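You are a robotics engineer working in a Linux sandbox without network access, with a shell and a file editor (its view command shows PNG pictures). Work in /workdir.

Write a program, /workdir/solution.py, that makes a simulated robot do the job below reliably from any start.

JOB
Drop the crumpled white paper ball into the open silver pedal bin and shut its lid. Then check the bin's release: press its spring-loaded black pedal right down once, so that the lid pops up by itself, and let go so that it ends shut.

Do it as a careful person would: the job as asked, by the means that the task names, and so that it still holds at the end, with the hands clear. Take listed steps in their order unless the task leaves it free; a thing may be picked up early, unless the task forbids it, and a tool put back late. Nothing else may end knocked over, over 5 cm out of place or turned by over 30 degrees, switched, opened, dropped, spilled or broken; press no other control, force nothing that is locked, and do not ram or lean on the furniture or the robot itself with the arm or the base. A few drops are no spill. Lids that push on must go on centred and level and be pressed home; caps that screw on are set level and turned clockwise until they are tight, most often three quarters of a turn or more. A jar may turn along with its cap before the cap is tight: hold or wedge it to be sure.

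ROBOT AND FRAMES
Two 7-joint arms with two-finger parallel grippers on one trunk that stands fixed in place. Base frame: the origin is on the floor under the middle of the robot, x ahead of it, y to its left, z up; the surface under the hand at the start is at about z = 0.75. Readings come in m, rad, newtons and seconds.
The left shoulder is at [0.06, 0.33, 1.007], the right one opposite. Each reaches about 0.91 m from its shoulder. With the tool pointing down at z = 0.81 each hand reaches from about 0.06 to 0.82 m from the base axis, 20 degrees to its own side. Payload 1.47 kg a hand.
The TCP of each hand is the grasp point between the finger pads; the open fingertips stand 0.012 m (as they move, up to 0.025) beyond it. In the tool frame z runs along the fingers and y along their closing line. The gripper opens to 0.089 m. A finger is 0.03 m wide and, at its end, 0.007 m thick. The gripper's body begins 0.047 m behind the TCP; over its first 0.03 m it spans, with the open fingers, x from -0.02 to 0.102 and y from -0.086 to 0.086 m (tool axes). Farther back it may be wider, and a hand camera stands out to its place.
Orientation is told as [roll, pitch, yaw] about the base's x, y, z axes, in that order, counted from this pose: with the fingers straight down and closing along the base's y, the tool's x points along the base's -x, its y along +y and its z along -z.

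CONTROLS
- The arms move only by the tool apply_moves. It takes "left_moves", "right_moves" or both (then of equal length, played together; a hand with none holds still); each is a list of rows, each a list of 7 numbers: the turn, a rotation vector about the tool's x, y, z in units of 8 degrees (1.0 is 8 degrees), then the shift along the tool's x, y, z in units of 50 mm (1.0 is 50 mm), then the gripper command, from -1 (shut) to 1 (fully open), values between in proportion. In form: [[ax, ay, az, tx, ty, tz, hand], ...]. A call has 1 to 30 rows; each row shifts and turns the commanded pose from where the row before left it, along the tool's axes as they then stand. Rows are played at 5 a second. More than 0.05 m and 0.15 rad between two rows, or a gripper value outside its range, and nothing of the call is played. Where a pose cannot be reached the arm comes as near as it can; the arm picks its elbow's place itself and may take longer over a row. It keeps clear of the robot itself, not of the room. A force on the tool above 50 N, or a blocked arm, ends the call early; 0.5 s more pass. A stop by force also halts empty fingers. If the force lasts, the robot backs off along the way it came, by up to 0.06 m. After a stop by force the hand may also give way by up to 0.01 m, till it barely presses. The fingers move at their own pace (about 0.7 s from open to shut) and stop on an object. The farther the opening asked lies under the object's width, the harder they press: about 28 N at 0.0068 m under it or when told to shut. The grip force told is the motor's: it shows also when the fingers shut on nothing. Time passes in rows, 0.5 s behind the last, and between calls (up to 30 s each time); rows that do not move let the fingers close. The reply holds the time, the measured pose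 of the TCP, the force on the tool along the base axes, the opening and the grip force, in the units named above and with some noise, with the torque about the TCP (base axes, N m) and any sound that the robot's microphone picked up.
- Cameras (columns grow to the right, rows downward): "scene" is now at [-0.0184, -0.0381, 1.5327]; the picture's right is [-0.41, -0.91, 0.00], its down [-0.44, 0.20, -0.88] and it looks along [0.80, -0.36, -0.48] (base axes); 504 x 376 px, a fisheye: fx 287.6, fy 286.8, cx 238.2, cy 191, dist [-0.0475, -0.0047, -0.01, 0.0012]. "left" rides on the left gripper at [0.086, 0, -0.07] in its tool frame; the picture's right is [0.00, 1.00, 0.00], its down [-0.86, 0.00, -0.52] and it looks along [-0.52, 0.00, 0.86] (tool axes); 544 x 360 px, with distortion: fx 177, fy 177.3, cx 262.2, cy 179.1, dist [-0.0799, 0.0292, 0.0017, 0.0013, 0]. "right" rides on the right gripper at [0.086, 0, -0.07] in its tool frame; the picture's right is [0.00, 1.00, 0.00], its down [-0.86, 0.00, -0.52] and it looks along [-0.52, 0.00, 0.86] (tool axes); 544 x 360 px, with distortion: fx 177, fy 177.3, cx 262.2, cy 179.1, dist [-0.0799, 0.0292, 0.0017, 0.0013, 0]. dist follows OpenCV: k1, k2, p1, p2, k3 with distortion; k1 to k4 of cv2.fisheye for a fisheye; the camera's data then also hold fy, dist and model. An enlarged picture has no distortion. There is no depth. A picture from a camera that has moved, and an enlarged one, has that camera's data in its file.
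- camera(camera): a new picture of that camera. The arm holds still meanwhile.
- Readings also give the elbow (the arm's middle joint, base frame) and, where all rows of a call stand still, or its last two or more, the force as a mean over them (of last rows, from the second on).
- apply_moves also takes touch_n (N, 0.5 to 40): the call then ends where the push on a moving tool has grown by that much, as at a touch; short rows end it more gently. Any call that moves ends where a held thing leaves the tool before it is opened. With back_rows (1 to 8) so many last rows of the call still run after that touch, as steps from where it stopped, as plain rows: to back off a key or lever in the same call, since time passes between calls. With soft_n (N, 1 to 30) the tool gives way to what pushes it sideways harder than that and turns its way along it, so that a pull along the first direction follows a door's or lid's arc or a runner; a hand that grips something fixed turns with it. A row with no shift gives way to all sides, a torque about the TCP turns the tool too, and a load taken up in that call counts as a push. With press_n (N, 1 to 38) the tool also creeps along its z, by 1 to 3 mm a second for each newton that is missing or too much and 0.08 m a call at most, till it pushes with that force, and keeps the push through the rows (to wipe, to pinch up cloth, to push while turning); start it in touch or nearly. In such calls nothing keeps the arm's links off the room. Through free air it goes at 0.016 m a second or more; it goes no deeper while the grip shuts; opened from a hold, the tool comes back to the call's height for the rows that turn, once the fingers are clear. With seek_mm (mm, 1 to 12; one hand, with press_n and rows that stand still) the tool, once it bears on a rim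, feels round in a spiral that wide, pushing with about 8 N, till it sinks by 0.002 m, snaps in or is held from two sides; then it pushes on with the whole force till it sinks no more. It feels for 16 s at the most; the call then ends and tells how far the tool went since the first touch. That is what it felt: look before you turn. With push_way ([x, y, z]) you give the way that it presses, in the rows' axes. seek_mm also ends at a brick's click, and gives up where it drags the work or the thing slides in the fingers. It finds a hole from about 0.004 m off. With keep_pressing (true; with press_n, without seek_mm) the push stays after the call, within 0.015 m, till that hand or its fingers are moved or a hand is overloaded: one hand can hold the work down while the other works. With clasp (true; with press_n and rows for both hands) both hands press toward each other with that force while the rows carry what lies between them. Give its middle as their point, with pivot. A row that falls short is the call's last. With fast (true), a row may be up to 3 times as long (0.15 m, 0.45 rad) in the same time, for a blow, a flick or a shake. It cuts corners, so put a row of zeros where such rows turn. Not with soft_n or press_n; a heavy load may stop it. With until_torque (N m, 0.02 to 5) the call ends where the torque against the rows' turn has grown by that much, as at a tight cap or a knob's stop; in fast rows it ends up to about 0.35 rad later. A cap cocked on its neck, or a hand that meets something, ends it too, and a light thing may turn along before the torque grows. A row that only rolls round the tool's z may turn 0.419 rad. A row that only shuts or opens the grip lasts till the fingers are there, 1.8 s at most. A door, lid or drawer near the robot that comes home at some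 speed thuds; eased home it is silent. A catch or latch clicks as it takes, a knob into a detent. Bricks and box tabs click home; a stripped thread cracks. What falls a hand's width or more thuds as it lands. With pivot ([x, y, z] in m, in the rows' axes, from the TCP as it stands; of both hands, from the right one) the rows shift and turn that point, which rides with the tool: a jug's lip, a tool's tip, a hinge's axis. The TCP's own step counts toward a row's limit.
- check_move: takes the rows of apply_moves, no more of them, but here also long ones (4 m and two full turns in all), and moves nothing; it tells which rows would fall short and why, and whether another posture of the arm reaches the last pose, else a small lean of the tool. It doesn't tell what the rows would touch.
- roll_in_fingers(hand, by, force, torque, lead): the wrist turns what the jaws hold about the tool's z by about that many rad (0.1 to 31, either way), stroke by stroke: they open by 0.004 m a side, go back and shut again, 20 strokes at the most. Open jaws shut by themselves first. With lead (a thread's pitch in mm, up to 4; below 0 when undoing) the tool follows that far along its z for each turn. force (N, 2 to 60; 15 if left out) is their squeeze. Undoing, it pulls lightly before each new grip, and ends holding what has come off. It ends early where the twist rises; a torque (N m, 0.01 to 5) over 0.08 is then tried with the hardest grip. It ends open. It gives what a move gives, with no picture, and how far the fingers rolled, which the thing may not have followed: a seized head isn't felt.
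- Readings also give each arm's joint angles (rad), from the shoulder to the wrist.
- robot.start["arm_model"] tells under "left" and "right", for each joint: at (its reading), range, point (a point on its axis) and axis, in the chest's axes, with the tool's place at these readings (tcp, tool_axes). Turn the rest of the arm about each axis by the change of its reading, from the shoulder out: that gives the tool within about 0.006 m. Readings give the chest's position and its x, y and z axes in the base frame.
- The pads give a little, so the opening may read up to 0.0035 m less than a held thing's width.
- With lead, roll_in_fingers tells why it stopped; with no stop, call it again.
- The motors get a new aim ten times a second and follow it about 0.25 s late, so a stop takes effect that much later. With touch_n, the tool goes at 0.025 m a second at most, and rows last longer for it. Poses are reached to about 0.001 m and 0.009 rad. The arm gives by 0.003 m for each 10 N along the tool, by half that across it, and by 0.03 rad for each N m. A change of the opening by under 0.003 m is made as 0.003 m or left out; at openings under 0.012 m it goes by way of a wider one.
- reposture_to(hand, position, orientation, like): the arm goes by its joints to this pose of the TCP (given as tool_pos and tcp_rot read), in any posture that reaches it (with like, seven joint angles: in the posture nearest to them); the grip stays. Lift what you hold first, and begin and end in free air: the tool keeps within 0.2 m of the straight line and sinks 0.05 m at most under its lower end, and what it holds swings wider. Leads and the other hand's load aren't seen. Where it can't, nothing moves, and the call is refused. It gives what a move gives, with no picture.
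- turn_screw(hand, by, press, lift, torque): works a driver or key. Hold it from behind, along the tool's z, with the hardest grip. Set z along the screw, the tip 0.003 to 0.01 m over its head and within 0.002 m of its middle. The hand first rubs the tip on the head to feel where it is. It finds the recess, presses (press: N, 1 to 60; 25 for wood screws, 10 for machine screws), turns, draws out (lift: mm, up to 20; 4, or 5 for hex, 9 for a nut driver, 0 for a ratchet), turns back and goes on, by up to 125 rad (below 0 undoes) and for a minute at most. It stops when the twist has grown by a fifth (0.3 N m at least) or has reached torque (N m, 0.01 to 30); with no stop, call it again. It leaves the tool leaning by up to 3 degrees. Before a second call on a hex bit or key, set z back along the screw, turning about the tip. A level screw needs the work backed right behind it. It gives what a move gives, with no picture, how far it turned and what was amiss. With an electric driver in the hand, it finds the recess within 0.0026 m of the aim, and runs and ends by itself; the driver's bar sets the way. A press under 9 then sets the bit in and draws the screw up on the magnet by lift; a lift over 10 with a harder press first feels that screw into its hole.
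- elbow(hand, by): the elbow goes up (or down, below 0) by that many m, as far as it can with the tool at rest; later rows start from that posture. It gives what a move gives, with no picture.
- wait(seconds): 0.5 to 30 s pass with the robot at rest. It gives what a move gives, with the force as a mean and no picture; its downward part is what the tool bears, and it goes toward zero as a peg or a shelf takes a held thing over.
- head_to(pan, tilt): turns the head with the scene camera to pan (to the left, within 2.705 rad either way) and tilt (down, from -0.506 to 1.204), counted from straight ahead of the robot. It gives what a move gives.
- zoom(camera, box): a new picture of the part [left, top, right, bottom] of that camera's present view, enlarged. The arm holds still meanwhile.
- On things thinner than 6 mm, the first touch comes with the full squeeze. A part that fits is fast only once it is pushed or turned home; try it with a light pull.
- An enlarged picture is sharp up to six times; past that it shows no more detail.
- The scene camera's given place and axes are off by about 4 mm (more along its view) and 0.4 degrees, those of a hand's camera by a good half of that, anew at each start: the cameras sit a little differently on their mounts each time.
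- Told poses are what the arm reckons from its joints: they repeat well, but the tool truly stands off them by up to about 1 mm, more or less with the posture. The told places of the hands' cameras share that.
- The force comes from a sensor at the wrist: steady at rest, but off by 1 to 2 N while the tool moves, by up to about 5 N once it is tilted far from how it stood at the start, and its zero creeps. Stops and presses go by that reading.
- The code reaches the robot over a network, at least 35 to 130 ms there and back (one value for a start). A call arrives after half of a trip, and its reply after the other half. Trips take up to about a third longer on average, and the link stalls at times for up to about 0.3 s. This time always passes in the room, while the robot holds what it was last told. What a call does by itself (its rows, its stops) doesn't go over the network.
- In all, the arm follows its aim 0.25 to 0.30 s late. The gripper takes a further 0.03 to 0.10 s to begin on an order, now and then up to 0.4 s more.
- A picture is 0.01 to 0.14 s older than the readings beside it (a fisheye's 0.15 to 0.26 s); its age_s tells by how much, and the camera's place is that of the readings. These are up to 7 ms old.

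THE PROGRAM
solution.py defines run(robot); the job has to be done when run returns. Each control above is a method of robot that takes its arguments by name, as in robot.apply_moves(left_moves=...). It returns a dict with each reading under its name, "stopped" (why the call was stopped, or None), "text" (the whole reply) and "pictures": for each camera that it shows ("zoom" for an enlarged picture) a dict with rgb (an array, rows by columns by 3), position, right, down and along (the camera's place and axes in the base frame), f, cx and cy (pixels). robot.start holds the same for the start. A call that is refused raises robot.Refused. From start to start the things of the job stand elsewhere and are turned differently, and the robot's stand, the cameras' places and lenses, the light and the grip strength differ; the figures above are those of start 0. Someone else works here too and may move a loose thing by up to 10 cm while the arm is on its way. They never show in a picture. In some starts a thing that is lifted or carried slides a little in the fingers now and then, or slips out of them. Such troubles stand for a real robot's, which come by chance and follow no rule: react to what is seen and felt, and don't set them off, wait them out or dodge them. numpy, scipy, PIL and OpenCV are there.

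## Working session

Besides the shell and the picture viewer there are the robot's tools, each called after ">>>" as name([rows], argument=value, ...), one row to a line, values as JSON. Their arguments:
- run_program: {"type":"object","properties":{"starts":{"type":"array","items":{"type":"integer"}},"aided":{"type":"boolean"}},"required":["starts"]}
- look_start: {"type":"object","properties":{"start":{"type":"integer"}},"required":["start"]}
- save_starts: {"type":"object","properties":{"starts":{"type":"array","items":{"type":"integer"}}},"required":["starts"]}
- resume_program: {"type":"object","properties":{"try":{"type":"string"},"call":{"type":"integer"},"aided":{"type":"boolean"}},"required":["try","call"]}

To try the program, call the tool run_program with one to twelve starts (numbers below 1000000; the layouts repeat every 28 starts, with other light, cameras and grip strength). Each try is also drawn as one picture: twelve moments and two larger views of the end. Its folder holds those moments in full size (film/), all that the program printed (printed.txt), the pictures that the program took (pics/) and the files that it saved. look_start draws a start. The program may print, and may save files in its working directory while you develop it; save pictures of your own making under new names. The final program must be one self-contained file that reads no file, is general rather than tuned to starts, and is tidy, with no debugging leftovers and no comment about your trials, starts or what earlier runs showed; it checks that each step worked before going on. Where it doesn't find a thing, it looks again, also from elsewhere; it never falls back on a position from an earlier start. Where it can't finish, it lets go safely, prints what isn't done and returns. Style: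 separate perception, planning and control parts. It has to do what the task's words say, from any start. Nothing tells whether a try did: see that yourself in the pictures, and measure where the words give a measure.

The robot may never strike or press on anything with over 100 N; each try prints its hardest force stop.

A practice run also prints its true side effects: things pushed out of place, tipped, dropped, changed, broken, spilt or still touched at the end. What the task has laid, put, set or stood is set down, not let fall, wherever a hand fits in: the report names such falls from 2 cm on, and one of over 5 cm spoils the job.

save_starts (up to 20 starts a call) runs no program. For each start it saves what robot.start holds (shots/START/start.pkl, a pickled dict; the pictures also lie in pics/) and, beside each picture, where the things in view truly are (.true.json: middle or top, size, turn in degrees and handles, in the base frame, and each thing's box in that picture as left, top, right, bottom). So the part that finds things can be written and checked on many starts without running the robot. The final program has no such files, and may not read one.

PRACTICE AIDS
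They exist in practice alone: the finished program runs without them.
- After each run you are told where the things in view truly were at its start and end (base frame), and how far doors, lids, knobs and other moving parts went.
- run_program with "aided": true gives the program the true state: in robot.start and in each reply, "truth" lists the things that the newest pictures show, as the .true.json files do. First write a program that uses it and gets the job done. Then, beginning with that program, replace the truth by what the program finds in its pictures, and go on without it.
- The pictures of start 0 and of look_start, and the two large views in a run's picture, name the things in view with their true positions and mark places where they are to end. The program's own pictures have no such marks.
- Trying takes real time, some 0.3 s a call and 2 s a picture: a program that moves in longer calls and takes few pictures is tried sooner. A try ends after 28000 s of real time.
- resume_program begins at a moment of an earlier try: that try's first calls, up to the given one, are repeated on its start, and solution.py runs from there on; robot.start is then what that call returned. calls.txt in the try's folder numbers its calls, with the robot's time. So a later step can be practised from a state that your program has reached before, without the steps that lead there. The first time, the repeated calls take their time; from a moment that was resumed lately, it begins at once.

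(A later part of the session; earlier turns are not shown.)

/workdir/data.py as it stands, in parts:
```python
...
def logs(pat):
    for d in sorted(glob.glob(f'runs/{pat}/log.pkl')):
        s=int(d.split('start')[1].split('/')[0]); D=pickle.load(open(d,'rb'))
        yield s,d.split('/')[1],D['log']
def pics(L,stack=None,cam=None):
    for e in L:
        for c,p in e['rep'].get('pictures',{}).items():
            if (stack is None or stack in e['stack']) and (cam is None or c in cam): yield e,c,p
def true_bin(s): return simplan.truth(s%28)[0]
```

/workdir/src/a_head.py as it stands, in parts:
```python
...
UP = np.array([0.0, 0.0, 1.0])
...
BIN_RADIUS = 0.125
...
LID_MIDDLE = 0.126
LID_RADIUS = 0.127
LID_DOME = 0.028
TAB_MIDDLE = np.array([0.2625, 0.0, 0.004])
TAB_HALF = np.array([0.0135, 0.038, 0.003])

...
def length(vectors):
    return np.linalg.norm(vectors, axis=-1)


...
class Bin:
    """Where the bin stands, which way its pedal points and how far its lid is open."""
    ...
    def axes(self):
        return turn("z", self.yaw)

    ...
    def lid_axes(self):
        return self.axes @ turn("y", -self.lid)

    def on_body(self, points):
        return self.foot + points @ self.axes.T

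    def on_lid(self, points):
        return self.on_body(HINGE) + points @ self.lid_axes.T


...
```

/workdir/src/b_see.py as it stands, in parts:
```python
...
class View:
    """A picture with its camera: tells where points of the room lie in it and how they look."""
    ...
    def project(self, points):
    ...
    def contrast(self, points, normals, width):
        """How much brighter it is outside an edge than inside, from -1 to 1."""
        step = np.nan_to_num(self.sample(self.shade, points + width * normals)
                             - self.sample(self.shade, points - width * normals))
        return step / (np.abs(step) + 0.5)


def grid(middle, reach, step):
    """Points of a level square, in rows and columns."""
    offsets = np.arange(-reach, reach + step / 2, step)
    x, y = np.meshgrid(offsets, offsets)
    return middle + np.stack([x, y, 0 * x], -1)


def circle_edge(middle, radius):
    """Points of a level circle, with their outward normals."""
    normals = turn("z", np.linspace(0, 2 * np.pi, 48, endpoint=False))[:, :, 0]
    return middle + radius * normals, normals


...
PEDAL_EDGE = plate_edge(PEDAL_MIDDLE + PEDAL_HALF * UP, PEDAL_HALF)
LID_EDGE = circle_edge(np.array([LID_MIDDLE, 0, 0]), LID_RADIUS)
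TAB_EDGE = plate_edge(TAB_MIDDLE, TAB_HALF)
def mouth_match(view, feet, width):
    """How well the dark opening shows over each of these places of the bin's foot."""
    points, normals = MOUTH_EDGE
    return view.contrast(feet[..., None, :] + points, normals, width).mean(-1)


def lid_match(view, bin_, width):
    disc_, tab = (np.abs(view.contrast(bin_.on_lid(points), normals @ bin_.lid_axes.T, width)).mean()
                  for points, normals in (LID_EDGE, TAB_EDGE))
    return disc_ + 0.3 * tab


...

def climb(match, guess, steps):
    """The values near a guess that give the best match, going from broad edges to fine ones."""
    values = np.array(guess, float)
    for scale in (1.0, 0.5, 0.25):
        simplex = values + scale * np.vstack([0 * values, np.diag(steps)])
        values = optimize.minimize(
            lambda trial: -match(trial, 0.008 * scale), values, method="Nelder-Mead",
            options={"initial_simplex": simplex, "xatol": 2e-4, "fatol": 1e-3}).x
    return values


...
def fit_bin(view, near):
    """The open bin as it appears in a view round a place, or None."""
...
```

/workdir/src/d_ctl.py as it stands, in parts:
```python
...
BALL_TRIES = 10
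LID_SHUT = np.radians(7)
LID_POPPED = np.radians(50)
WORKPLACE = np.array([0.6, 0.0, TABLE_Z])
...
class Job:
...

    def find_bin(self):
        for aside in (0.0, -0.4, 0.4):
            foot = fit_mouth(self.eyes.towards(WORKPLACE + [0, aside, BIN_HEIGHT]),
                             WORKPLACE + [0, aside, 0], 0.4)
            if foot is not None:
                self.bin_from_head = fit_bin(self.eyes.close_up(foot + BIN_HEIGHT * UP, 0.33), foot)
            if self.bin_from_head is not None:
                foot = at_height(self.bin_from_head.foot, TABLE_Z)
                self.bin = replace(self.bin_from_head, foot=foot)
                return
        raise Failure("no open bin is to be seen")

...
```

>>> run_program(starts=[56,57,58,59,60,62,63,65,66,67,68,69])

```text
start 56: the program ran to its end; ended at 124 s after 60 calls; force stops 0; side effects: none; picture: runs/015_start56/film.png
truly, at the start (base frame, m): paper ball middle [0.323, -0.224, 0.763], turned 39.0 degrees; pedal bin lid middle [0.713, 0.005, 1.224], turned to 94.0 degrees (shut 0.0, open 94.0); pedal middle [0.485, 0.196, 0.789], turned to -0.0 degrees (shut 0.0, open 6.0)
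truly, at the end (base frame, m): paper ball middle [0.684, 0.102, 0.795], turned -164.0 degrees; pedal bin lid middle [0.599, 0.101, 1.113], turned to -0.0 degrees (shut 0.0, open 94.0); pedal middle [0.485, 0.196, 0.789], turned to -0.0 degrees (shut 0.0, open 6.0)
truly, parts that move: pedal bin lid turns from 0 (shut) to 94 (open) degrees: 94 at the start, -0 to 94 on the way, -0 at the end; pedal turns from 0 (shut) to 6 (open) degrees: -0 at the start, -0 to 6.3 on the way, -0 at the end
Done: dropping the ball into the bin.
Done: shutting the lid.
Done: checking the pedal.

start 57: the program ran to its end; ended at 128 s after 60 calls; force stops 0; side effects: none; picture: runs/015_start57/film.png
truly, at the start (base frame, m): paper ball middle [0.311, -0.116, 0.763], turned -11.0 degrees; pedal bin lid middle [0.663, -0.145, 1.224], turned to 94.0 degrees (shut 0.0, open 94.0); pedal middle [0.435, 0.046, 0.789], turned to -0.0 degrees (shut 0.0, open 6.0)
truly, at the end (base frame, m): paper ball middle [0.55, -0.039, 0.787], turned -77.0 degrees; pedal bin lid middle [0.549, -0.049, 1.113], turned to -0.0 degrees (shut 0.0, open 94.0); pedal middle [0.435, 0.046, 0.789], turned to -0.0 degrees (shut 0.0, open 6.0)
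truly, parts that move: pedal bin lid turns from 0 (shut) to 94 (open) degrees: 94 at the start, -0 to 94 on the way, -0 at the end; pedal turns from 0 (shut) to 6 (open) degrees: -0 at the start, -0 to 6.4 on the way, -0 at the end
Done: dropping the ball into the bin.
Done: shutting the lid.
Done: checking the pedal.

start 58: the program ran to its end; ended at 125 s after 60 calls; force stops 0; side effects: none; picture: runs/015_start58/film.png
truly, at the start (base frame, m): paper ball middle [0.444, -0.303, 0.763], turned 153.0 degrees; pedal bin lid middle [0.713, -0.095, 1.224], turned to 94.0 degrees (shut 0.0, open 94.0); pedal middle [0.485, 0.096, 0.789], turned to -0.0 degrees (shut 0.0, open 6.0)
truly, at the end (base frame, m): paper ball middle [0.688, 0.006, 0.787], turned -110.0 degrees; pedal bin lid middle [0.599, 0.001, 1.113], turned to -0.0 degrees (shut 0.0, open 94.0); pedal middle [0.485, 0.096, 0.789], turned to -0.0 degrees (shut 0.0, open 6.0)
truly, parts that move: pedal bin lid turns from 0 (shut) to 94 (open) degrees: 94 at the start, -0 to 94 on the way, -0 at the end; pedal turns from 0 (shut) to 6 (open) degrees: -0 at the start, -0 to 6.4 on the way, -0 at the end
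Done: dropping the ball into the bin.
Done: shutting the lid.
Done: checking the pedal.

start 59: the program ran to its end; ended at 129 s after 63 calls; force stops 0; side effects: none; picture: runs/015_start59/film.png
truly, at the start (base frame, m): paper ball middle [0.284, -0.179, 0.763], turned -105.0 degrees; pedal bin lid middle [0.663, -0.145, 1.224], turned to 94.0 degrees (shut 0.0, open 94.0); pedal middle [0.435, 0.046, 0.789], turned to -0.0 degrees (shut 0.0, open 6.0)
truly, at the end (base frame, m): paper ball middle [0.493, -0.066, 0.787], turned -108.0 degrees; pedal bin lid middle [0.549, -0.049, 1.113], turned to -0.0 degrees (shut 0.0, open 94.0); pedal middle [0.435, 0.046, 0.789], turned to -0.0 degrees (shut 0.0, open 6.0)
truly, parts that move: pedal bin lid turns from 0 (shut) to 94 (open) degrees: 94 at the start, -0 to 94 on the way, -0 at the end; pedal turns from 0 (shut) to 6 (open) degrees: -0 at the start, -0 to 6.4 on the way, -0 at the end
Done: dropping the ball into the bin.
Done: shutting the lid.
Done: checking the pedal.

start 60: the program ran to its end; ended at 129 s after 60 calls; force stops 0; side effects: none; picture: runs/015_start60/film.png
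truly, at the start (base frame, m): paper ball middle [0.522, -0.283, 0.763], turned -102.0 degrees; pedal bin lid middle [0.663, -0.145, 1.224], turned to 94.0 degrees (shut 0.0, open 94.0); pedal middle [0.435, 0.046, 0.789], turned to -0.0 degrees (shut 0.0, open 6.0)
truly, at the end (base frame, m): paper ball middle [0.559, -0.023, 0.787], turned -106.0 degrees; pedal bin lid middle [0.549, -0.049, 1.113], turned to -0.0 degrees (shut 0.0, open 94.0); pedal middle [0.435, 0.046, 0.789], turned to -0.0 degrees (shut 0.0, open 6.0)
truly, parts that move: pedal bin lid turns from 0 (shut) to 94 (open) degrees: 94 at the start, -0 to 94 on the way, -0 at the end; pedal turns from 0 (shut) to 6 (open) degrees: -0 at the start, -0 to 6.4 on the way, -0 at the end
Done: dropping the ball into the bin.
Done: shutting the lid.
Done: checking the pedal.

start 62: the program ran to its end; ended at 135 s after 63 calls; force stops 0; side effects: none; picture: runs/015_start62/film.png
truly, at the start (base frame, m): paper ball middle [0.687, -0.157, 0.763], turned -13.0 degrees; pedal bin lid middle [0.763, 0.055, 1.224], turned to 94.0 degrees (shut 0.0, open 94.0); pedal middle [0.535, 0.246, 0.789], turned to -0.0 degrees (shut 0.0, open 6.0)
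truly, at the end (base frame, m): paper ball middle [0.566, 0.169, 0.795], turned -136.0 degrees; pedal bin lid middle [0.649, 0.151, 1.113], turned to -0.0 degrees (shut 0.0, open 94.0); pedal middle [0.535, 0.246, 0.789], turned to -0.0 degrees (shut 0.0, open 6.0)
truly, parts that move: pedal bin lid turns from 0 (shut) to 94 (open) degrees: 94 at the start, -0 to 94 on the way, -0 at the end; pedal turns from 0 (shut) to 6 (open) degrees: -0 at the start, -0 to 6.3 on the way, -0 at the end
Done: dropping the ball into the bin.
Done: shutting the lid.
Done: checking the pedal.

start 63: the program ran to its end; ended at 125 s after 60 calls; force stops 0; side effects: none; picture: runs/015_start63/film.png
truly, at the start (base frame, m): paper ball middle [0.356, -0.222, 0.763], turned 20.0 degrees; pedal bin lid middle [0.713, -0.195, 1.224], turned to 94.0 degrees (shut 0.0, open 94.0); pedal middle [0.485, -0.004, 0.789], turned to -0.0 degrees (shut 0.0, open 6.0)
truly, at the end (base frame, m): paper ball middle [0.56, -0.031, 0.787], turned -91.0 degrees; pedal bin lid middle [0.599, -0.099, 1.113], turned to -0.0 degrees (shut 0.0, open 94.0); pedal middle [0.485, -0.004, 0.789], turned to -0.0 degrees (shut 0.0, open 6.0)
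truly, parts that move: pedal bin lid turns from 0 (shut) to 94 (open) degrees: 94 at the start, -0 to 94 on the way, -0 at the end; pedal turns from 0 (shut) to 6 (open) degrees: -0 at the start, -0 to 6.4 on the way, -0 at the end
Done: dropping the ball into the bin.
Done: shutting the lid.
Done: checking the pedal.

start 65: the program ran to its end; ended at 121 s after 60 calls; force stops 0; side effects: none; picture: runs/015_start65/film.png
truly, at the start (base frame, m): paper ball middle [0.484, -0.387, 0.763], turned 0.0 degrees; pedal bin lid middle [0.613, -0.145, 1.224], turned to 94.0 degrees (shut 0.0, open 94.0); pedal middle [0.385, 0.046, 0.789], turned to -0.0 degrees (shut 0.0, open 6.0)
truly, at the end (base frame, m): paper ball middle [0.47, -0.056, 0.787], turned -132.0 degrees; pedal bin lid middle [0.499, -0.049, 1.113], turned to -0.0 degrees (shut 0.0, open 94.0); pedal middle [0.385, 0.046, 0.789], turned to -0.0 degrees (shut 0.0, open 6.0)
truly, parts that move: pedal bin lid turns from 0 (shut) to 94 (open) degrees: 94 at the start, -0 to 94 on the way, -0 at the end; pedal turns from 0 (shut) to 6 (open) degrees: -0 at the start, -0 to 6.4 on the way, -0 at the end
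Done: dropping the ball into the bin.
Done: shutting the lid.
Done: checking the pedal.

start 66: the program ran to its end; ended at 135 s after 63 calls; force stops 0; side effects: none; picture: runs/015_start66/film.png
truly, at the start (base frame, m): paper ball middle [0.593, -0.232, 0.763], turned -7.0 degrees; pedal bin lid middle [0.713, 0.005, 1.224], turned to 94.0 degrees (shut 0.0, open 94.0); pedal middle [0.485, 0.196, 0.789], turned to -0.0 degrees (shut 0.0, open 6.0)
truly, at the end (base frame, m): paper ball middle [0.63, 0.023, 0.786], turned 53.0 degrees; pedal bin lid middle [0.599, 0.101, 1.113], turned to -0.0 degrees (shut 0.0, open 94.0); pedal middle [0.485, 0.196, 0.789], turned to -0.0 degrees (shut 0.0, open 6.0)
truly, parts that move: pedal bin lid turns from 0 (shut) to 94 (open) degrees: 94 at the start, -0 to 94 on the way, -0 at the end; pedal turns from 0 (shut) to 6 (open) degrees: -0 at the start, -0 to 6.4 on the way, -0 at the end
Done: dropping the ball into the bin.
Done: shutting the lid.
Done: checking the pedal.

start 67: the program ran to its end; ended at 125 s after 60 calls; force stops 0; side effects: none; picture: runs/015_start67/film.png
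truly, at the start (base frame, m): paper ball middle [0.426, -0.195, 0.763], turned 39.0 degrees; pedal bin lid middle [0.713, 0.005, 1.224], turned to 94.0 degrees (shut 0.0, open 94.0); pedal middle [0.485, 0.196, 0.789], turned to -0.0 degrees (shut 0.0, open 6.0)
truly, at the end (base frame, m): paper ball middle [0.639, 0.077, 0.786], turned 8.0 degrees; pedal bin lid middle [0.599, 0.101, 1.113], turned to -0.0 degrees (shut 0.0, open 94.0); pedal middle [0.485, 0.196, 0.789], turned to -0.0 degrees (shut 0.0, open 6.0)
truly, parts that move: pedal bin lid turns from 0 (shut) to 94 (open) degrees: 94 at the start, -0 to 94 on the way, -0 at the end; pedal turns from 0 (shut) to 6 (open) degrees: -0 at the start, -0 to 6.3 on the way, -0 at the end
Done: dropping the ball into the bin.
Done: shutting the lid.
Done: checking the pedal.

start 68: the program ran to its end; ended at 127 s after 60 calls; force stops 0; side effects: none; picture: runs/015_start68/film.png
truly, at the start (base frame, m): paper ball middle [0.647, -0.146, 0.763], turned -54.0 degrees; pedal bin lid middle [0.713, 0.005, 1.224], turned to 94.0 degrees (shut 0.0, open 94.0); pedal middle [0.485, 0.196, 0.789], turned to -0.0 degrees (shut 0.0, open 6.0)
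truly, at the end (base frame, m): paper ball middle [0.602, 0.132, 0.787], turned -78.0 degrees; pedal bin lid middle [0.599, 0.101, 1.113], turned to -0.0 degrees (shut 0.0, open 94.0); pedal middle [0.485, 0.196, 0.789], turned to -0.0 degrees (shut 0.0, open 6.0)
truly, parts that move: pedal bin lid turns from 0 (shut) to 94 (open) degrees: 94 at the start, -0 to 94 on the way, -0 at the end; pedal turns from 0 (shut) to 6 (open) degrees: -0 at the start, -0 to 6.4 on the way, -0 at the end
Done: dropping the ball into the bin.
Done: shutting the lid.
Done: checking the pedal.

start 69: the program ran to its end; ended at 133 s after 64 calls; force stops 0; side effects: none; picture: runs/015_start69/film.png
truly, at the start (base frame, m): paper ball middle [0.383, -0.102, 0.763], turned -93.0 degrees; pedal bin lid middle [0.713, -0.095, 1.224], turned to 94.0 degrees (shut 0.0, open 94.0); pedal middle [0.485, 0.096, 0.789], turned to -0.0 degrees (shut 0.0, open 6.0)
truly, at the end (base frame, m): paper ball middle [0.603, 0.003, 0.787], turned -114.0 degrees; pedal bin lid middle [0.599, 0.001, 1.113], turned to -0.0 degrees (shut 0.0, open 94.0); pedal middle [0.485, 0.096, 0.789], turned to -0.0 degrees (shut 0.0, open 6.0)
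truly, parts that move: pedal bin lid turns from 0 (shut) to 94 (open) degrees: 94 at the start, -0 to 94 on the way, -0 at the end; pedal turns from 0 (shut) to 6 (open) degrees: -0 at the start, -0 to 6.3 on the way, -0 at the end
Done: dropping the ball into the bin.
Setback: stopped in row 11 (right hand): the force on the tool changed by as much as was asked; the commanded pose now lies on the row's line, as far along as the tool got.
Done: shutting the lid.
Done: checking the pedal.
```

```bash
cd /workdir; for d in runs/015*; do echo $d $(grep -c . $d/trace.txt) $(grep -c thud $d/trace.txt); grep '>> sight' $d/trace.txt | tr -s ' ' | tr '\n' ' '; echo; done
```

```text
runs/015_start56 68 2
 >> sight_ball [-0.0012 -0.0041 0. ]  >> sight_ball [-0.0016 -0.0003 0. ]  >> sight_mouth [-0.0063 -0.0025 0. ] 
runs/015_start57 68 2
 >> sight_ball [0.0001 0.0019 0. ]  >> sight_ball [0.0001 0.0002 0. ]  >> sight_mouth [-0.0057 -0.0022 0. ] 
runs/015_start58 68 3
 >> sight_ball [0.002 0.0024 0. ]  >> sight_ball [ 0.0005 -0. -0. ]  >> sight_mouth [-0.0135 0.0113 0. ] 
runs/015_start59 72 2
 >> sight_ball [-0.0017 0.0024 0. ]  >> sight_ball [-0.0005 -0.0001 0. ]  >> sight_ball [-0.0005 0.0001 0. ]  >> sight_mouth [ 0.0034 -0.0005 0. ] 
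runs/015_start60 68 2
 >> sight_ball [0.0027 0.0019 0. ]  >> sight_ball [0.0012 0.0004 0. ]  >> sight_mouth [-0.0053 -0.0057 0. ] 
runs/015_start62 72 2
 >> sight_ball [0.0026 0.0041 0. ]  >> sight_ball [ 0.003 -0.0009 -0. ]  >> sight_ball [ 0.0009 -0.0012 0. ]  >> sight_mouth [-0.009 0.0001 0. ] 
runs/015_start63 68 2
 >> sight_ball [-0.003 0.0009 0. ]  >> sight_ball [-0.0005 0.0001 0. ]  >> sight_mouth [-0.0078 -0.0038 0. ] 
runs/015_start65 68 2
 >> sight_ball [0.0011 0.0004 0. ]  >> sight_ball [-0.0004 -0.0006 0. ]  >> sight_mouth [-0.0072 0.0013 0. ] 
runs/015_start66 72 1
 >> sight_ball [ 0.0031 -0.006 0. ]  >> sight_ball [-0.001 -0.0003 -0. ]  >> sight_ball [-0.0001 0.0011 -0. ]  >> sight_mouth [-0.0128 -0.0001 0. ] 
runs/015_start67 68 2
 >> sight_ball [ 0.0017 0. -0. ]  >> sight_ball [ 0. -0.001 -0. ]  >> sight_mouth [-0.0035 -0.01 0. ] 
runs/015_start68 68 2
 >> sight_ball [ 0.0121 0.0036 -0. ]  >> sight_ball [0.001 0. 0. ]  >> sight_mouth [-0.0063 0.006 0. ] 
runs/015_start69 73 2
 >> sight_ball [-0.0003 -0.0104 -0. ]  >> sight_ball [0. 0.0016 0. ]  >> sight_ball [0.0003 0.0005 0. ]  >> sight_mouth [-0.0083 -0.0021 0. ] 
```

```bash
cd /workdir && sed -E 's/q \[[^]]*\]//' runs/015_start69/trace.txt | sed -n 28,75p | cut -c1-200; grep thud runs/015*/trace.txt | grep -v drop/ | sed -E 's/q \[[^]]*\]//' | cut -c1-200; cat data.py
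```

```text
24 34.0 pick/withdraw/shift r 5 [0.3818, -0.1023, 0.8335] F [-0.3, 0.1, -0.3] gap 0.0328   
25 check every row is in reach
26 41.7 bin_the_ball/drop/follow r 24 [0.6067, 0.0133, 1.1414] F [-0.4, -0.4, -0.1] gap 0.0319   
27 camera right g/sight_mouth/of_hand  
   >> sight_mouth [-0.0083 -0.0021  0.    ]
28 43.8 bin_the_ball/drop/set_gap r 1 [0.6067, 0.0133, 1.1413] F [-0.3, -0.3, 0.1] gap 0.0888  {'heard': 'thud'} 
29 wait  bin_the_ball/drop/pause  
30 camera right bin_the_ball/drop/of_hand  
31 check every row is in reach
32 48.8 lead_lid_down/approach/set_gap r 1 [0.6067, 0.0133, 1.1413] F [-0.3, -0.4, 0.1] gap 0.0479   
33 52.4 lead_lid_down/approach/follow r 14 [0.6354, -0.173, 1.4055] F [-1.1, -1.4, 0.1] gap 0.0479   
34 56.8 shut_lid/lead_lid_down/follow r 18 [0.6945, -0.1203, 1.3748] F [-1.2, -1.7, 0.1] gap 0.0479   
35 63.4 shut_lid/lead_lid_down/follow r 30 [0.4957, 0.0831, 1.1743] F [-0.9, -0.4, -0.9] gap 0.0484   
36 64.4 shut_lid/lead_lid_down/follow r 2 [0.4901, 0.0888, 1.1506] F [-1.2, 0.3, -1.2] gap 0.0484   
37 67.4 shut_lid/lead_lid_down/follow r 11 [0.4911, 0.0924, 1.1179] F [-2.1, 0.5, 1.0] gap 0.0484  {'stopped': "stopped in row 11 (right hand): the force on the tool changed by as much as was asked; t
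38 69.2 lead_lid_down/withdraw/shift r 6 [0.4445, 0.1131, 1.1638] F [-0.3, -1.0, -0.8] gap 0.0479   
39 wait  __exit__/attempt/pause  
40 check every row is in reach
41 81.1 clear_hands/rest/follow r 23 [0.2806, -0.4802, 1.228] F [-0.1, 0.1, 0.3] gap 0.0479   
42 82.4 clear_hands/rest/set_gap r 1 [0.2808, -0.4805, 1.2279] F [-0.1, -0.2, 0.4] gap 0.0888   
43 head_to  read_lid/close_up/towards  
44 wait  read_lid/close_up/towards  
45 camera scene read_lid/close_up/towards  
46 zoom scene g/read_lid/close_up  
   >> read_lid 0.05235987755982989
47 check every row is in reach
48 89.7 press_pedal/approach/set_gap l 1 [0.2796, 0.481, 1.229] F [0.0, 0.0, 0.2] gap 0.0   
49 93.7 press_pedal/approach/follow l 17 [0.4545, 0.1227, 0.895] F [0.1, 0.3, 0.2] gap 0.0   
50 95.2 check_release/press_pedal/follow l 5 [0.4772, 0.1042, 0.8432] F [-0.1, 0.1, 0.1] gap 0.0   
51 100.6 check_release/press_pedal/shift l 24 [0.4779, 0.1036, 0.8034] F [-3.0, 2.4, 10.4] gap 0.0  {'heard': 'click'} 
52 104.5 check_release/press_pedal/shift l 26 [0.4784, 0.1035, 0.794] F [-0.8, 1.2, 2.9] gap 0.0  {'stopped': "stopped in row 16 (left hand): the force on the tool changed by as much as was asked; the
53 camera scene read_lid/close_up/towards  
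54 zoom scene g/read_lid/close_up  
   >> read_lid 1.1693705988362009
55 111.3 check_release/press_pedal/shift l 30 [0.4781, 0.1036, 0.8151] F [-3.0, 3.2, 9.2] gap 0.0   
56 117.9 check_release/press_pedal/shift l 30 [0.4791, 0.1027, 0.8276] F [0.2, 0.3, 0.3] gap 0.0  {'heard': 'thud'} 
57 118.9 check_release/press_pedal/shift l 2 [0.4789, 0.1027, 0.8287] F [0.0, 0.3, 0.4] gap 0.0   
58 120.1 check_release/press_pedal/shift l 3 [0.4792, 0.1026, 0.841] F [0.1, 0.2, 0.2] gap 0.0   
59 121.7 press_pedal/withdraw/shift l 5 [0.4569, 0.1215, 0.8941] F [0.0, 0.2, 0.3] gap 0.0   
60 check every row is in reach
61 131.7 clear_hands/rest/follow l 20 [0.2806, 0.4797, 1.2303] F [-0.1, 0.1, 0.1] gap 0.0   
62 133.1 clear_hands/rest/set_gap l 1 [0.2812, 0.4799, 1.2304] F [0.2, 0.2, 0.0] gap 0.0888   
63 camera scene read_lid/close_up/towards  
64 zoom scene g/read_lid/close_up  
   >> read_lid 0.05235987755982989
cpu 28.136160646
runs/015_start56/trace.txt:52 109.8 check_release/press_pedal/shift l 30 [0.483, 0.2024, 0.8267] F [0.2, 0.3, -0.1] gap 0.0  {'heard': 'thud'} 
runs/015_start57/trace.txt:52 112.2 check_release/press_pedal/shift l 30 [0.4271, 0.0507, 0.8275] F [0.1, 0.8, 0.3] gap 0.0  {'heard': 'thud'} 
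runs/015_start58/trace.txt:34 60.8 shut_lid/lead_lid_down/follow r 11 [0.4748, 0.0969, 1.1071] F [0.5, -0.4, 0.0] gap 0.0483  {'heard': 'thud'} 
runs/015_start58/trace.txt:52 109.4 check_release/press_pedal/shift l 30 [0.4792, 0.1033, 0.8284] F [-0.7, -0.8, -1.3] gap 0.0  {'heard': 'thud'} 
runs/015_start59/trace.txt:37 64.0 shut_lid/lead_lid_down/follow r 11 [0.4338, 0.0442, 1.1082] F [-0.1, 0.8, 0.2] gap 0.0476  {'heard': 'thud'} 
runs/015_start60/trace.txt:52 112.8 check_release/press_pedal/shift l 30 [0.4304, 0.0497, 0.8281] F [0.0, 0.3, -0.3] gap 0.0  {'heard': 'thud'} 
runs/015_start62/trace.txt:55 120.0 check_release/press_pedal/shift l 30 [0.527, 0.2522, 0.8273] F [0.0, 0.4, -0.5] gap 0.0  {'heard': 'thud'} 
runs/015_start63/trace.txt:52 111.6 check_release/press_pedal/shift r 30 [0.4717, 0.0056, 0.8264] F [0.4, 0.1, 0.0] gap 0.0  {'heard': 'thud'} 
runs/015_start65/trace.txt:52 106.8 check_release/press_pedal/shift l 30 [0.384, 0.0524, 0.8289] F [-0.1, 0.5, 0.7] gap 0.0  {'heard': 'thud'} 
runs/015_start67/trace.txt:52 110.8 check_release/press_pedal/shift l 30 [0.4802, 0.1962, 0.8272] F [-0.7, -0.6, -0.4] gap 0.0  {'heard': 'thud'} 
runs/015_start68/trace.txt:52 111.6 check_release/press_pedal/shift l 30 [0.4825, 0.2024, 0.8278] F [0.0, 0.0, -0.1] gap 0.0  {'heard': 'thud'} 
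runs/015_start69/trace.txt:56 117.9 check_release/press_pedal/shift l 30 [0.4791, 0.1027, 0.8276] F [0.2, 0.3, 0.3] gap 0.0  {'heard': 'thud'} 
import pickle,glob,numpy as np
import simplan
def logs(pat):
    for d in sorted(glob.glob(f'runs/{pat}/log.pkl')):
        s=int(d.split('start')[1].split('/')[0]); D=pickle.load(open(d,'rb'))
        yield s,d.split('/')[1],D['log']
def pics(L,stack=None,cam=None):
    for e in L:
        for c,p in e['rep'].get('pictures',{}).items():
            if (stack is None or stack in e['stack']) and (cam is None or c in cam): yield e,c,p
def true_bin(s): return simplan.truth(s%28)[0]
```

```bash
cd /workdir && python3 - <<'EOF'
import data,cv2,numpy as np
ims=[]
for s,name,L in data.logs('015*'):
    z=[p for e,c,p in data.pics(L,'shut_lid',['zoom'])]
    im=z[0]['rgb'][:,:,::-1]; print(s,im.shape,end='; ')
    ims.append(cv2.resize(im,(380,380)))
cv2.imwrite('v/a.png',np.vstack([np.hstack(ims[i:i+4]) for i in range(0,12,4)]))
EOF
cat see.py simplan.py | head -40
```

```text
56 (504, 504, 3); 57 (504, 504, 3); 58 (504, 504, 3); 59 (504, 504, 3); 60 (504, 504, 3); 62 (504, 504, 3); 63 (504, 504, 3); 65 (504, 504, 3); 66 (504, 504, 3); 67 (504, 504, 3); 68 (504, 504, 3); 69 (504, 504, 3); exec(''.join(open(f'/workdir/src/{n}.py').read() for n in ['a_head','b_see']))
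np.set_printoptions(precision=3,suppress=True,linewidth=200)
import sys,time,pickle,json
src=''.join(open(f'src/{n}.py').read() for n in ['a_head','c_plan']); exec(src)
np.set_printoptions(precision=2,suppress=True,linewidth=200)
def truth(s):
    T={}
    for c in ['scene','left','right']:
        for t in json.load(open(f'shots/{s}/pics/000_{c}.true.json'))['things']: T.setdefault(t['name'],t)
    yaw=np.radians(140); piv=np.array(T['pedal bin lid']['pivot'])
    foot=np.round((piv-turn('z',yaw)@HINGE)/0.05)*0.05
    return Bin(foot,yaw,np.radians(94)),np.array(T['paper ball']['centre'])
class B:
    def __init__(s,p): s.place=p
    def width_across(s,y): return 0*y+0.04
def runpath(m,q,path,bin_,pl):
    info=[9,9]
    for st in path:
        p,R,_,_=m.forward(q[None]); w=turn_between(R[0],st.rotation)
        n=int((length(st.place-p[0])+0.15*length(w))/0.015)+1
        if st.lid is not None: bin_=replace(bin_,lid=st.lid)
        for k in range(1,n+1):
            q=m.track(q[None],p+(st.place-p)*k/n,R@Rotation.from_rotvec(w*k/n).as_matrix())[0][0]
            info[1]=min(info[1],m.strain(q[None])[0])
        info[0]=min(info[0],pl.clearance(q[None],st,bin_)[0][0])
    return q,info
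if __name__=='__main__':
  for s in map(int,sys.argv[1:]):
    st=pickle.load(open(f'shots/{s}/start.pkl','rb')); bin_,ball=truth(s); ball[2]=0.768
    M={h:ArmModel(st,h) for h in SIDES}; Q={h:M[h].reference.copy() for h in SIDES}; rnd=np.random.default_rng(0)
    print('start',s,bin_.foot,ball)
    def step(h,name,f,upto=None):
        o=[x for x in SIDES if x!=h][0]; c=M[o].spheres(Q[o][None],FULL_GAP)
        other=np.concatenate([c[k][0][0] for k in('hand','links')]),np.concatenate([c[k][1] for k in('hand','links')])
        pl=Planner(M[h],Q[h],other,bin_,rnd); t=time.time(); ps=f(pl)
        if not ps: print('   ',name,'NONE'); return
        Q[h],info=runpath(M[h],Q[h],ps[0][:upto],bin_,pl)
        print(f'    {name:6s} n={len(ps):3d} t={time.time()-t:.1f} room {info[0]:.3f} strain {info[1]:.2f}',Q[h],'z',ps[0][-1].rotation[:,2],'x',ps[0][-1].rotation[:,0])
    step('right','ball',lambda p:p.to_ball(B(ball)))
    step('right','drop',lambda p:p.to_drop())
```

View /workdir/v/a.png

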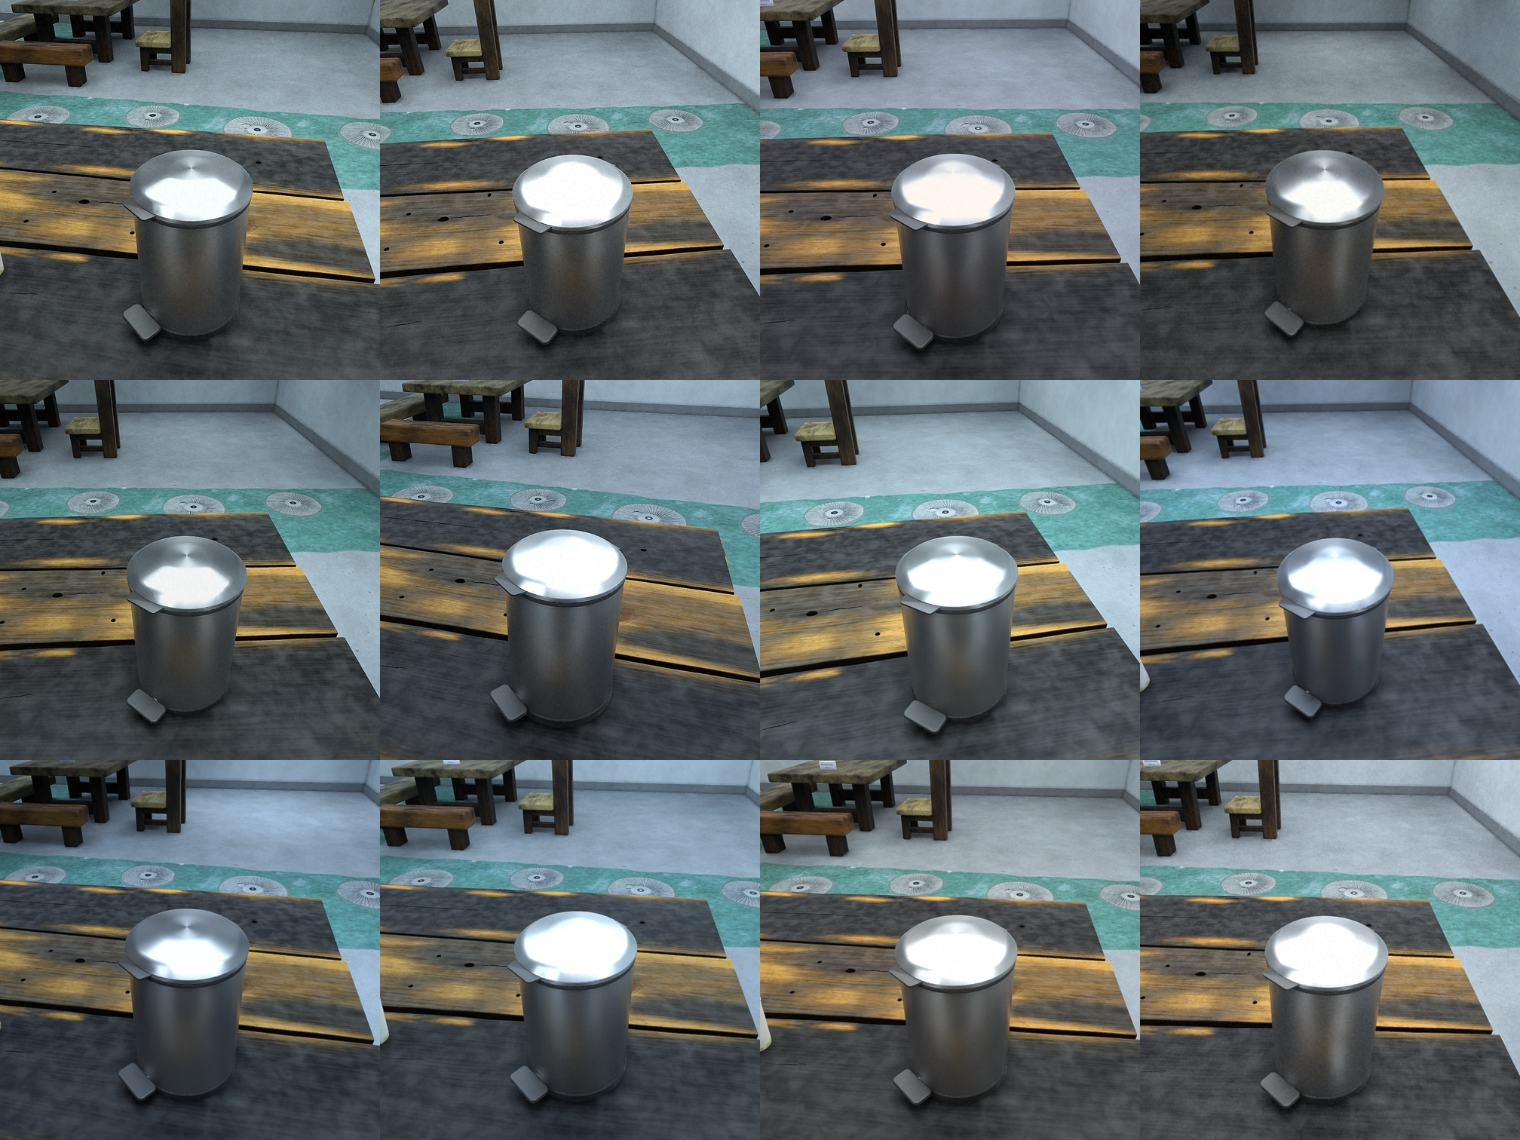

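```bash
cd /workdir && python3 - <<'EOF'
p='src/b_see.py'; s=open(p).read()
old=s[s.index('def lid_match'):s.index('def climb')]
new='''def edge_match(view, points, normals, width):
    """How well an edge shows, whichever of its sides is the brighter."""
    return np.abs(view.contrast(points, normals, width)).mean(-1)


def lid_match(view, bin_, width):
    disc_, tab = (edge_match(view, bin_.on_lid(points), normals @ bin_.lid_axes.T, width)
                  for points, normals in (LID_EDGE, TAB_EDGE))
    return disc_ + 0.3 * tab


def bin_match(view, bin_, width):
    points, normals = PEDAL_EDGE
    pedal = edge_match(view, bin_.on_body(points), normals @ bin_.axes.T, width)
    mouth = mouth_match(view, bin_.foot, width) if bin_.lid > LID_SHUT else 0.0
    return mouth + lid_match(view, bin_, width) + 0.5 * pedal


'''
s=s.replace(old,new); open(p,'w').write(s)
p='src/a_head.py'; s=open(p).read()
s=s.replace("return self.foot + points @ self.axes.T","return np.add.outer(self.foot, 0 * points).diagonal() if 0 else self.foot + points @ self.axes.T") if 0 else s
s=s.replace("LID_DOME = 0.028\n","LID_DOME = 0.028\nLID_SHUT = np.radians(7)\n"); open(p,'w').write(s)
p='src/d_ctl.py'; s=open(p).read()
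s=s.replace("LID_SHUT = np.radians(7)\n",""); open(p,'w').write(s)
EOF
cat > p7.py <<'EOF'
import data,time
exec(open('see.py').read())
def match_many(view,feet,yaw,lid,w):
    b=Bin(feet[:,None],yaw,lid)
    pts,nr=PEDAL_EDGE
    return edge_match(view,b.on_body(pts),nr@b.axes.T,w)*.5+lid_match(view,b,w)+(mouth_match(view,feet,w) if lid>LID_SHUT else 0)
rng=np.random.default_rng(0)
for s,name,L in data.logs('01[25]*'):
    first=[p for e,c,p in data.pics(L,'find_bin',['zoom'])][0]
    B=fit_bin(View(first),data.true_bin(s).foot)
    z=[p for e,c,p in data.pics(L,'shut_lid',['zoom'])][0]; V=View(z)
    a=rng.uniform(0,6.28); G=Bin(B.foot+0.1*np.array([np.cos(a),np.sin(a),0]),B.yaw+rng.uniform(-.3,.3),0.0)
    t=time.time(); feet=grid(G.foot,0.12,0.005).reshape(-1,3); yaws=G.yaw+np.radians(np.arange(-24,25,6))
    M=np.array([match_many(V,feet,y,0.0,0.006) for y in yaws]); i,j=np.unravel_index(M.argmax(),M.shape)
    far=M[:,length(feet-B.foot)>0.025].max()
    v=climb(lambda t,w:bin_match(V,Bin(np.array([t[0],t[1],B.foot[2]]),t[2],0.0),w),[*feet[j][:2],yaws[i]],[.005,.005,.05])
    F=Bin(np.array([v[0],v[1],B.foot[2]]),v[2],0.0)
    print(s,'err',1000*(F.foot-B.foot)[:2],f'{np.degrees(F.yaw-B.yaw):.1f} best {M.max():.2f} far {far:.2f} fit {bin_match(V,F,.004):.2f} at old {bin_match(V,replace(B,lid=0.0),.004):.2f} at guess {bin_match(V,G,.004):.2f} t {time.time()-t:.1f}')
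EOF
python3 p7.py
```

```text
23 err [12.025  1.419] 3.3 best 0.70 far 0.62 fit 0.59 at old 0.55 at guess 0.28 t 0.4
24 err [13.579  0.82 ] 3.6 best 0.69 far 0.57 fit 0.62 at old 0.58 at guess 0.20 t 0.4
25 err [20.344  1.54 ] 37.3 best 0.70 far 0.56 fit 0.57 at old 0.57 at guess 0.22 t 0.3
27 err [13.766 -1.212] 2.6 best 0.73 far 0.60 fit 0.62 at old 0.55 at guess 0.26 t 0.3
28 err [13.865  1.814] 37.7 best 0.78 far 0.64 fit 0.65 at old 0.60 at guess 0.20 t 0.4
5 err [ 2.095 -0.038] 0.6 best 0.70 far 0.57 fit 0.63 at old 0.62 at guess 0.13 t 0.4
56 err [4.015 8.46 ] 3.5 best 0.68 far 0.53 fit 0.55 at old 0.57 at guess 0.18 t 0.4
57 err [11.918 -0.613] 2.6 best 0.75 far 0.58 fit 0.69 at old 0.61 at guess 0.23 t 0.4
58 err [2.206 1.444] 1.1 best 0.73 far 0.60 fit 0.64 at old 0.61 at guess 0.11 t 0.4
59 err [0.955 2.857] 1.1 best 0.66 far 0.60 fit 0.58 at old 0.56 at guess 0.20 t 0.4
60 err [1.19  2.372] 1.1 best 0.68 far 0.62 fit 0.62 at old 0.60 at guess 0.19 t 0.3
62 err [12.015  1.882] 3.4 best 0.77 far 0.65 fit 0.69 at old 0.67 at guess 0.23 t 0.4
63 err [12.379 -1.618] 2.5 best 0.69 far 0.57 fit 0.63 at old 0.60 at guess 0.31 t 0.5
65 err [4.85  2.512] 1.9 best 0.68 far 0.63 fit 0.64 at old 0.59 at guess 0.10 t 0.5
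66 err [9.633 6.026] 4.1 best 0.63 far 0.58 fit 0.55 at old 0.58 at guess 0.24 t 0.4
67 err [12.906  0.914] 3.1 best 0.75 far 0.60 fit 0.67 at old 0.62 at guess 0.19 t 0.4
68 err [10.78   1.272] 2.7 best 0.71 far 0.58 fit 0.63 at old 0.61 at guess 0.18 t 0.5
69 err [12.29  -1.706] 2.5 best 0.67 far 0.59 fit 0.64 at old 0.60 at guess 0.18 t 0.4
```

```bash
cd /workdir && cat > p8.py <<'EOF'
import data,time
exec(open('see.py').read())
ims=[]
for s,name,L in list(data.logs('015*'))[:3]:
    first=[p for e,c,p in data.pics(L,'find_bin',['zoom'])][0]
    B=replace(fit_bin(View(first),data.true_bin(s).foot),lid=0.0)
    z=[p for e,c,p in data.pics(L,'shut_lid',['zoom'])][0]; V=View(z)
    im=cv2.resize((255*(z['rgb'][:,:,::-1]/255.)**.6).astype(np.uint8),None,fx=2.5,fy=2.5,interpolation=cv2.INTER_CUBIC)
    for P in (B.on_lid(LID_EDGE[0]),B.on_lid(TAB_EDGE[0]),B.on_body(PEDAL_EDGE[0]),B.on_body(circle_edge(0*UP,BIN_RADIUS)[0])):
        for u in V.project(P): cv2.circle(im,tuple(np.round((u+.5)*2.5-.5).astype(int)),2,(0,0,255),-1)
    ims.append(im[460:1200,380:900])
cv2.imwrite('v/a.png',np.hstack(ims))
EOF
python3 p8.py
```

```text
(no output)
```

View /workdir/v/a.png

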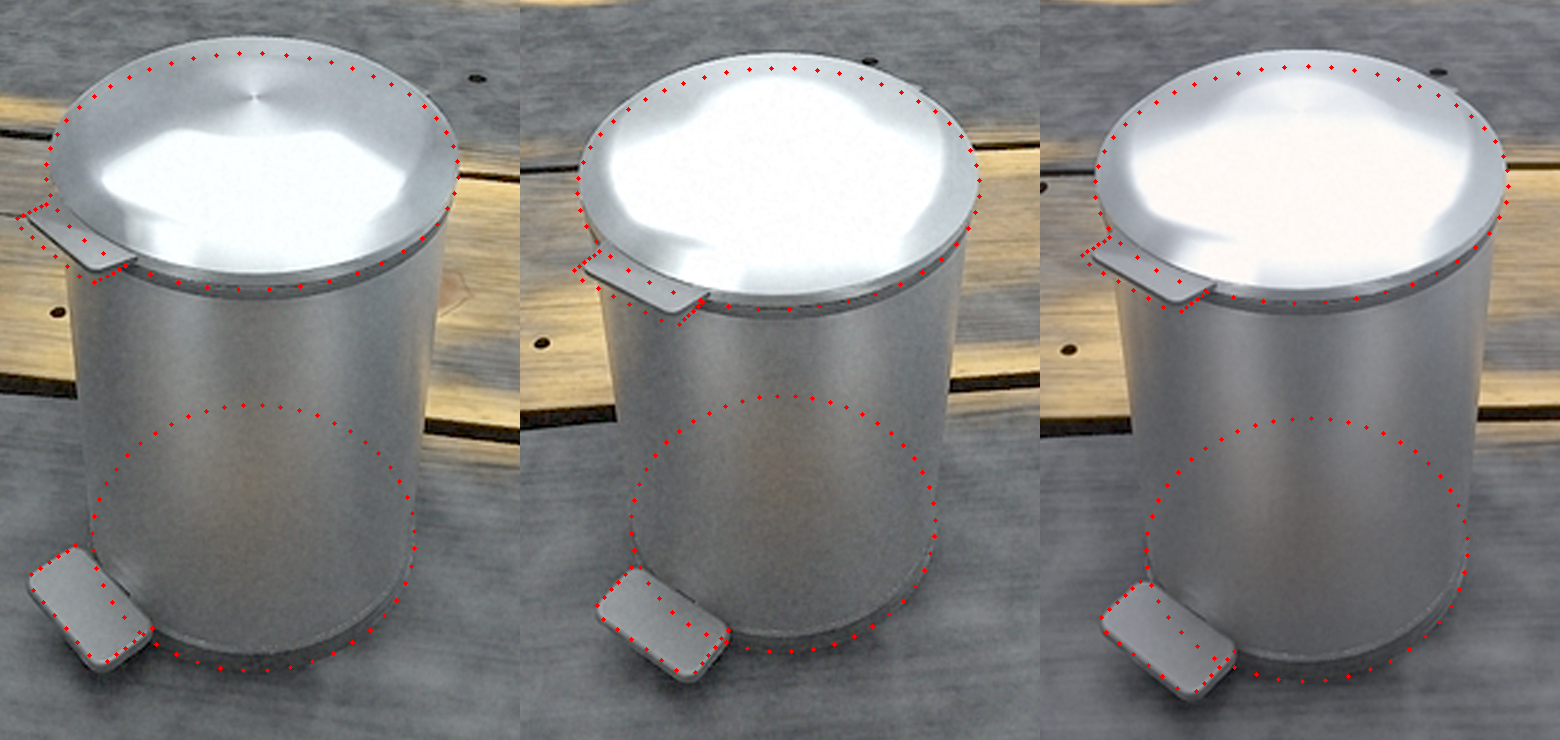

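```bash
cd /workdir && cat > p7.py <<'EOF'
import data,time,sys
exec(open('see.py').read())
H=float(sys.argv[1]); WP=float(sys.argv[2]); SG=int(sys.argv[3])
TOP=circle_edge(np.array([LID_MIDDLE,0,H]),LID_RADIUS)
def m(view,b,w):
    pts,nr=PEDAL_EDGE
    ped=view.contrast(b.on_body(pts),nr@b.axes.T,w); top=view.contrast(b.on_lid(TOP[0]),TOP[1]@b.lid_axes.T,w)
    return (-top).mean(-1)+WP*(-ped if SG else abs(ped)).mean(-1)
rng=np.random.default_rng(0); E=[]
for s,name,L in data.logs('01[25]*'):
    first=[p for e,c,p in data.pics(L,'find_bin',['zoom'])][0]
    B=fit_bin(View(first),data.true_bin(s).foot)
    z=[p for e,c,p in data.pics(L,'shut_lid',['zoom'])][0]; V=View(z)
    a=rng.uniform(0,6.28); G=Bin(B.foot+0.1*np.array([np.cos(a),np.sin(a),0]),B.yaw+rng.uniform(-.3,.3),0.0)
    t=time.time(); feet=grid(G.foot,0.12,0.005).reshape(-1,3); yaws=G.yaw+np.radians(np.arange(-24,25,4))
    M=np.array([m(V,Bin(feet[:,None],y,0.0),0.006) for y in yaws]); i,j=np.unravel_index(M.argmax(),M.shape)
    far=M[:,length(feet-B.foot)>0.025].max()
    v=climb(lambda t,w:m(V,Bin(np.array([t[0],t[1],B.foot[2]]),t[2],0.0),w),[*feet[j][:2],yaws[i]],[.005,.005,.05])
    F=Bin(np.array([v[0],v[1],B.foot[2]]),v[2],0.0)
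    E.append([*(1000*(F.foot-B.foot)[:2]),np.degrees(F.yaw-B.yaw),M.max(),far,m(V,F,.004),m(V,replace(B,lid=0.0),.004),m(V,G,.004)])
E=np.array(E); print(sys.argv[1:]); print('dx dy dyaw best far fit old guess'); print(E.mean(0),E.min(0),E.max(0),sep='\n')
EOF
python3 p7.py 0.009 0.5 0;  python3 p7.py 0.009 0.5 1; python3 p7.py 0.009 1 1; python3 p7.py 0.008 1 1
```

```text
['0.009', '0.5', '0']
dx dy dyaw best far fit old guess
[ 2.399 -0.073  0.879  0.729  0.431  0.677  0.63   0.063]
[ 1.328 -1.759  0.48   0.631  0.396  0.584  0.537 -0.007]
[4.611 1.239 1.241 0.831 0.473 0.774 0.739 0.142]
['0.009', '0.5', '1']
dx dy dyaw best far fit old guess
[2.16  0.08  0.828 0.728 0.402 0.677 0.63  0.013]
[ 1.332 -1.115  0.305  0.631  0.331  0.592  0.537 -0.096]
[3.738 1.232 1.247 0.831 0.459 0.774 0.739 0.074]
['0.009', '1', '1']
dx dy dyaw best far fit old guess
[1.33  0.583 0.754 1.023 0.666 0.955 0.923 0.014]
[ 0.361 -0.149  0.324  0.913  0.601  0.857  0.829 -0.179]
[2.48  1.518 1.109 1.142 0.706 1.061 1.034 0.093]
['0.008', '1', '1']
dx dy dyaw best far fit old guess
[1.554 0.815 0.868 1.001 0.663 0.917 0.881 0.012]
[-3.015 -0.32  -0.525  0.886  0.599  0.812  0.79  -0.179]
[3.219 1.749 1.393 1.125 0.702 1.035 0.989 0.097]
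```

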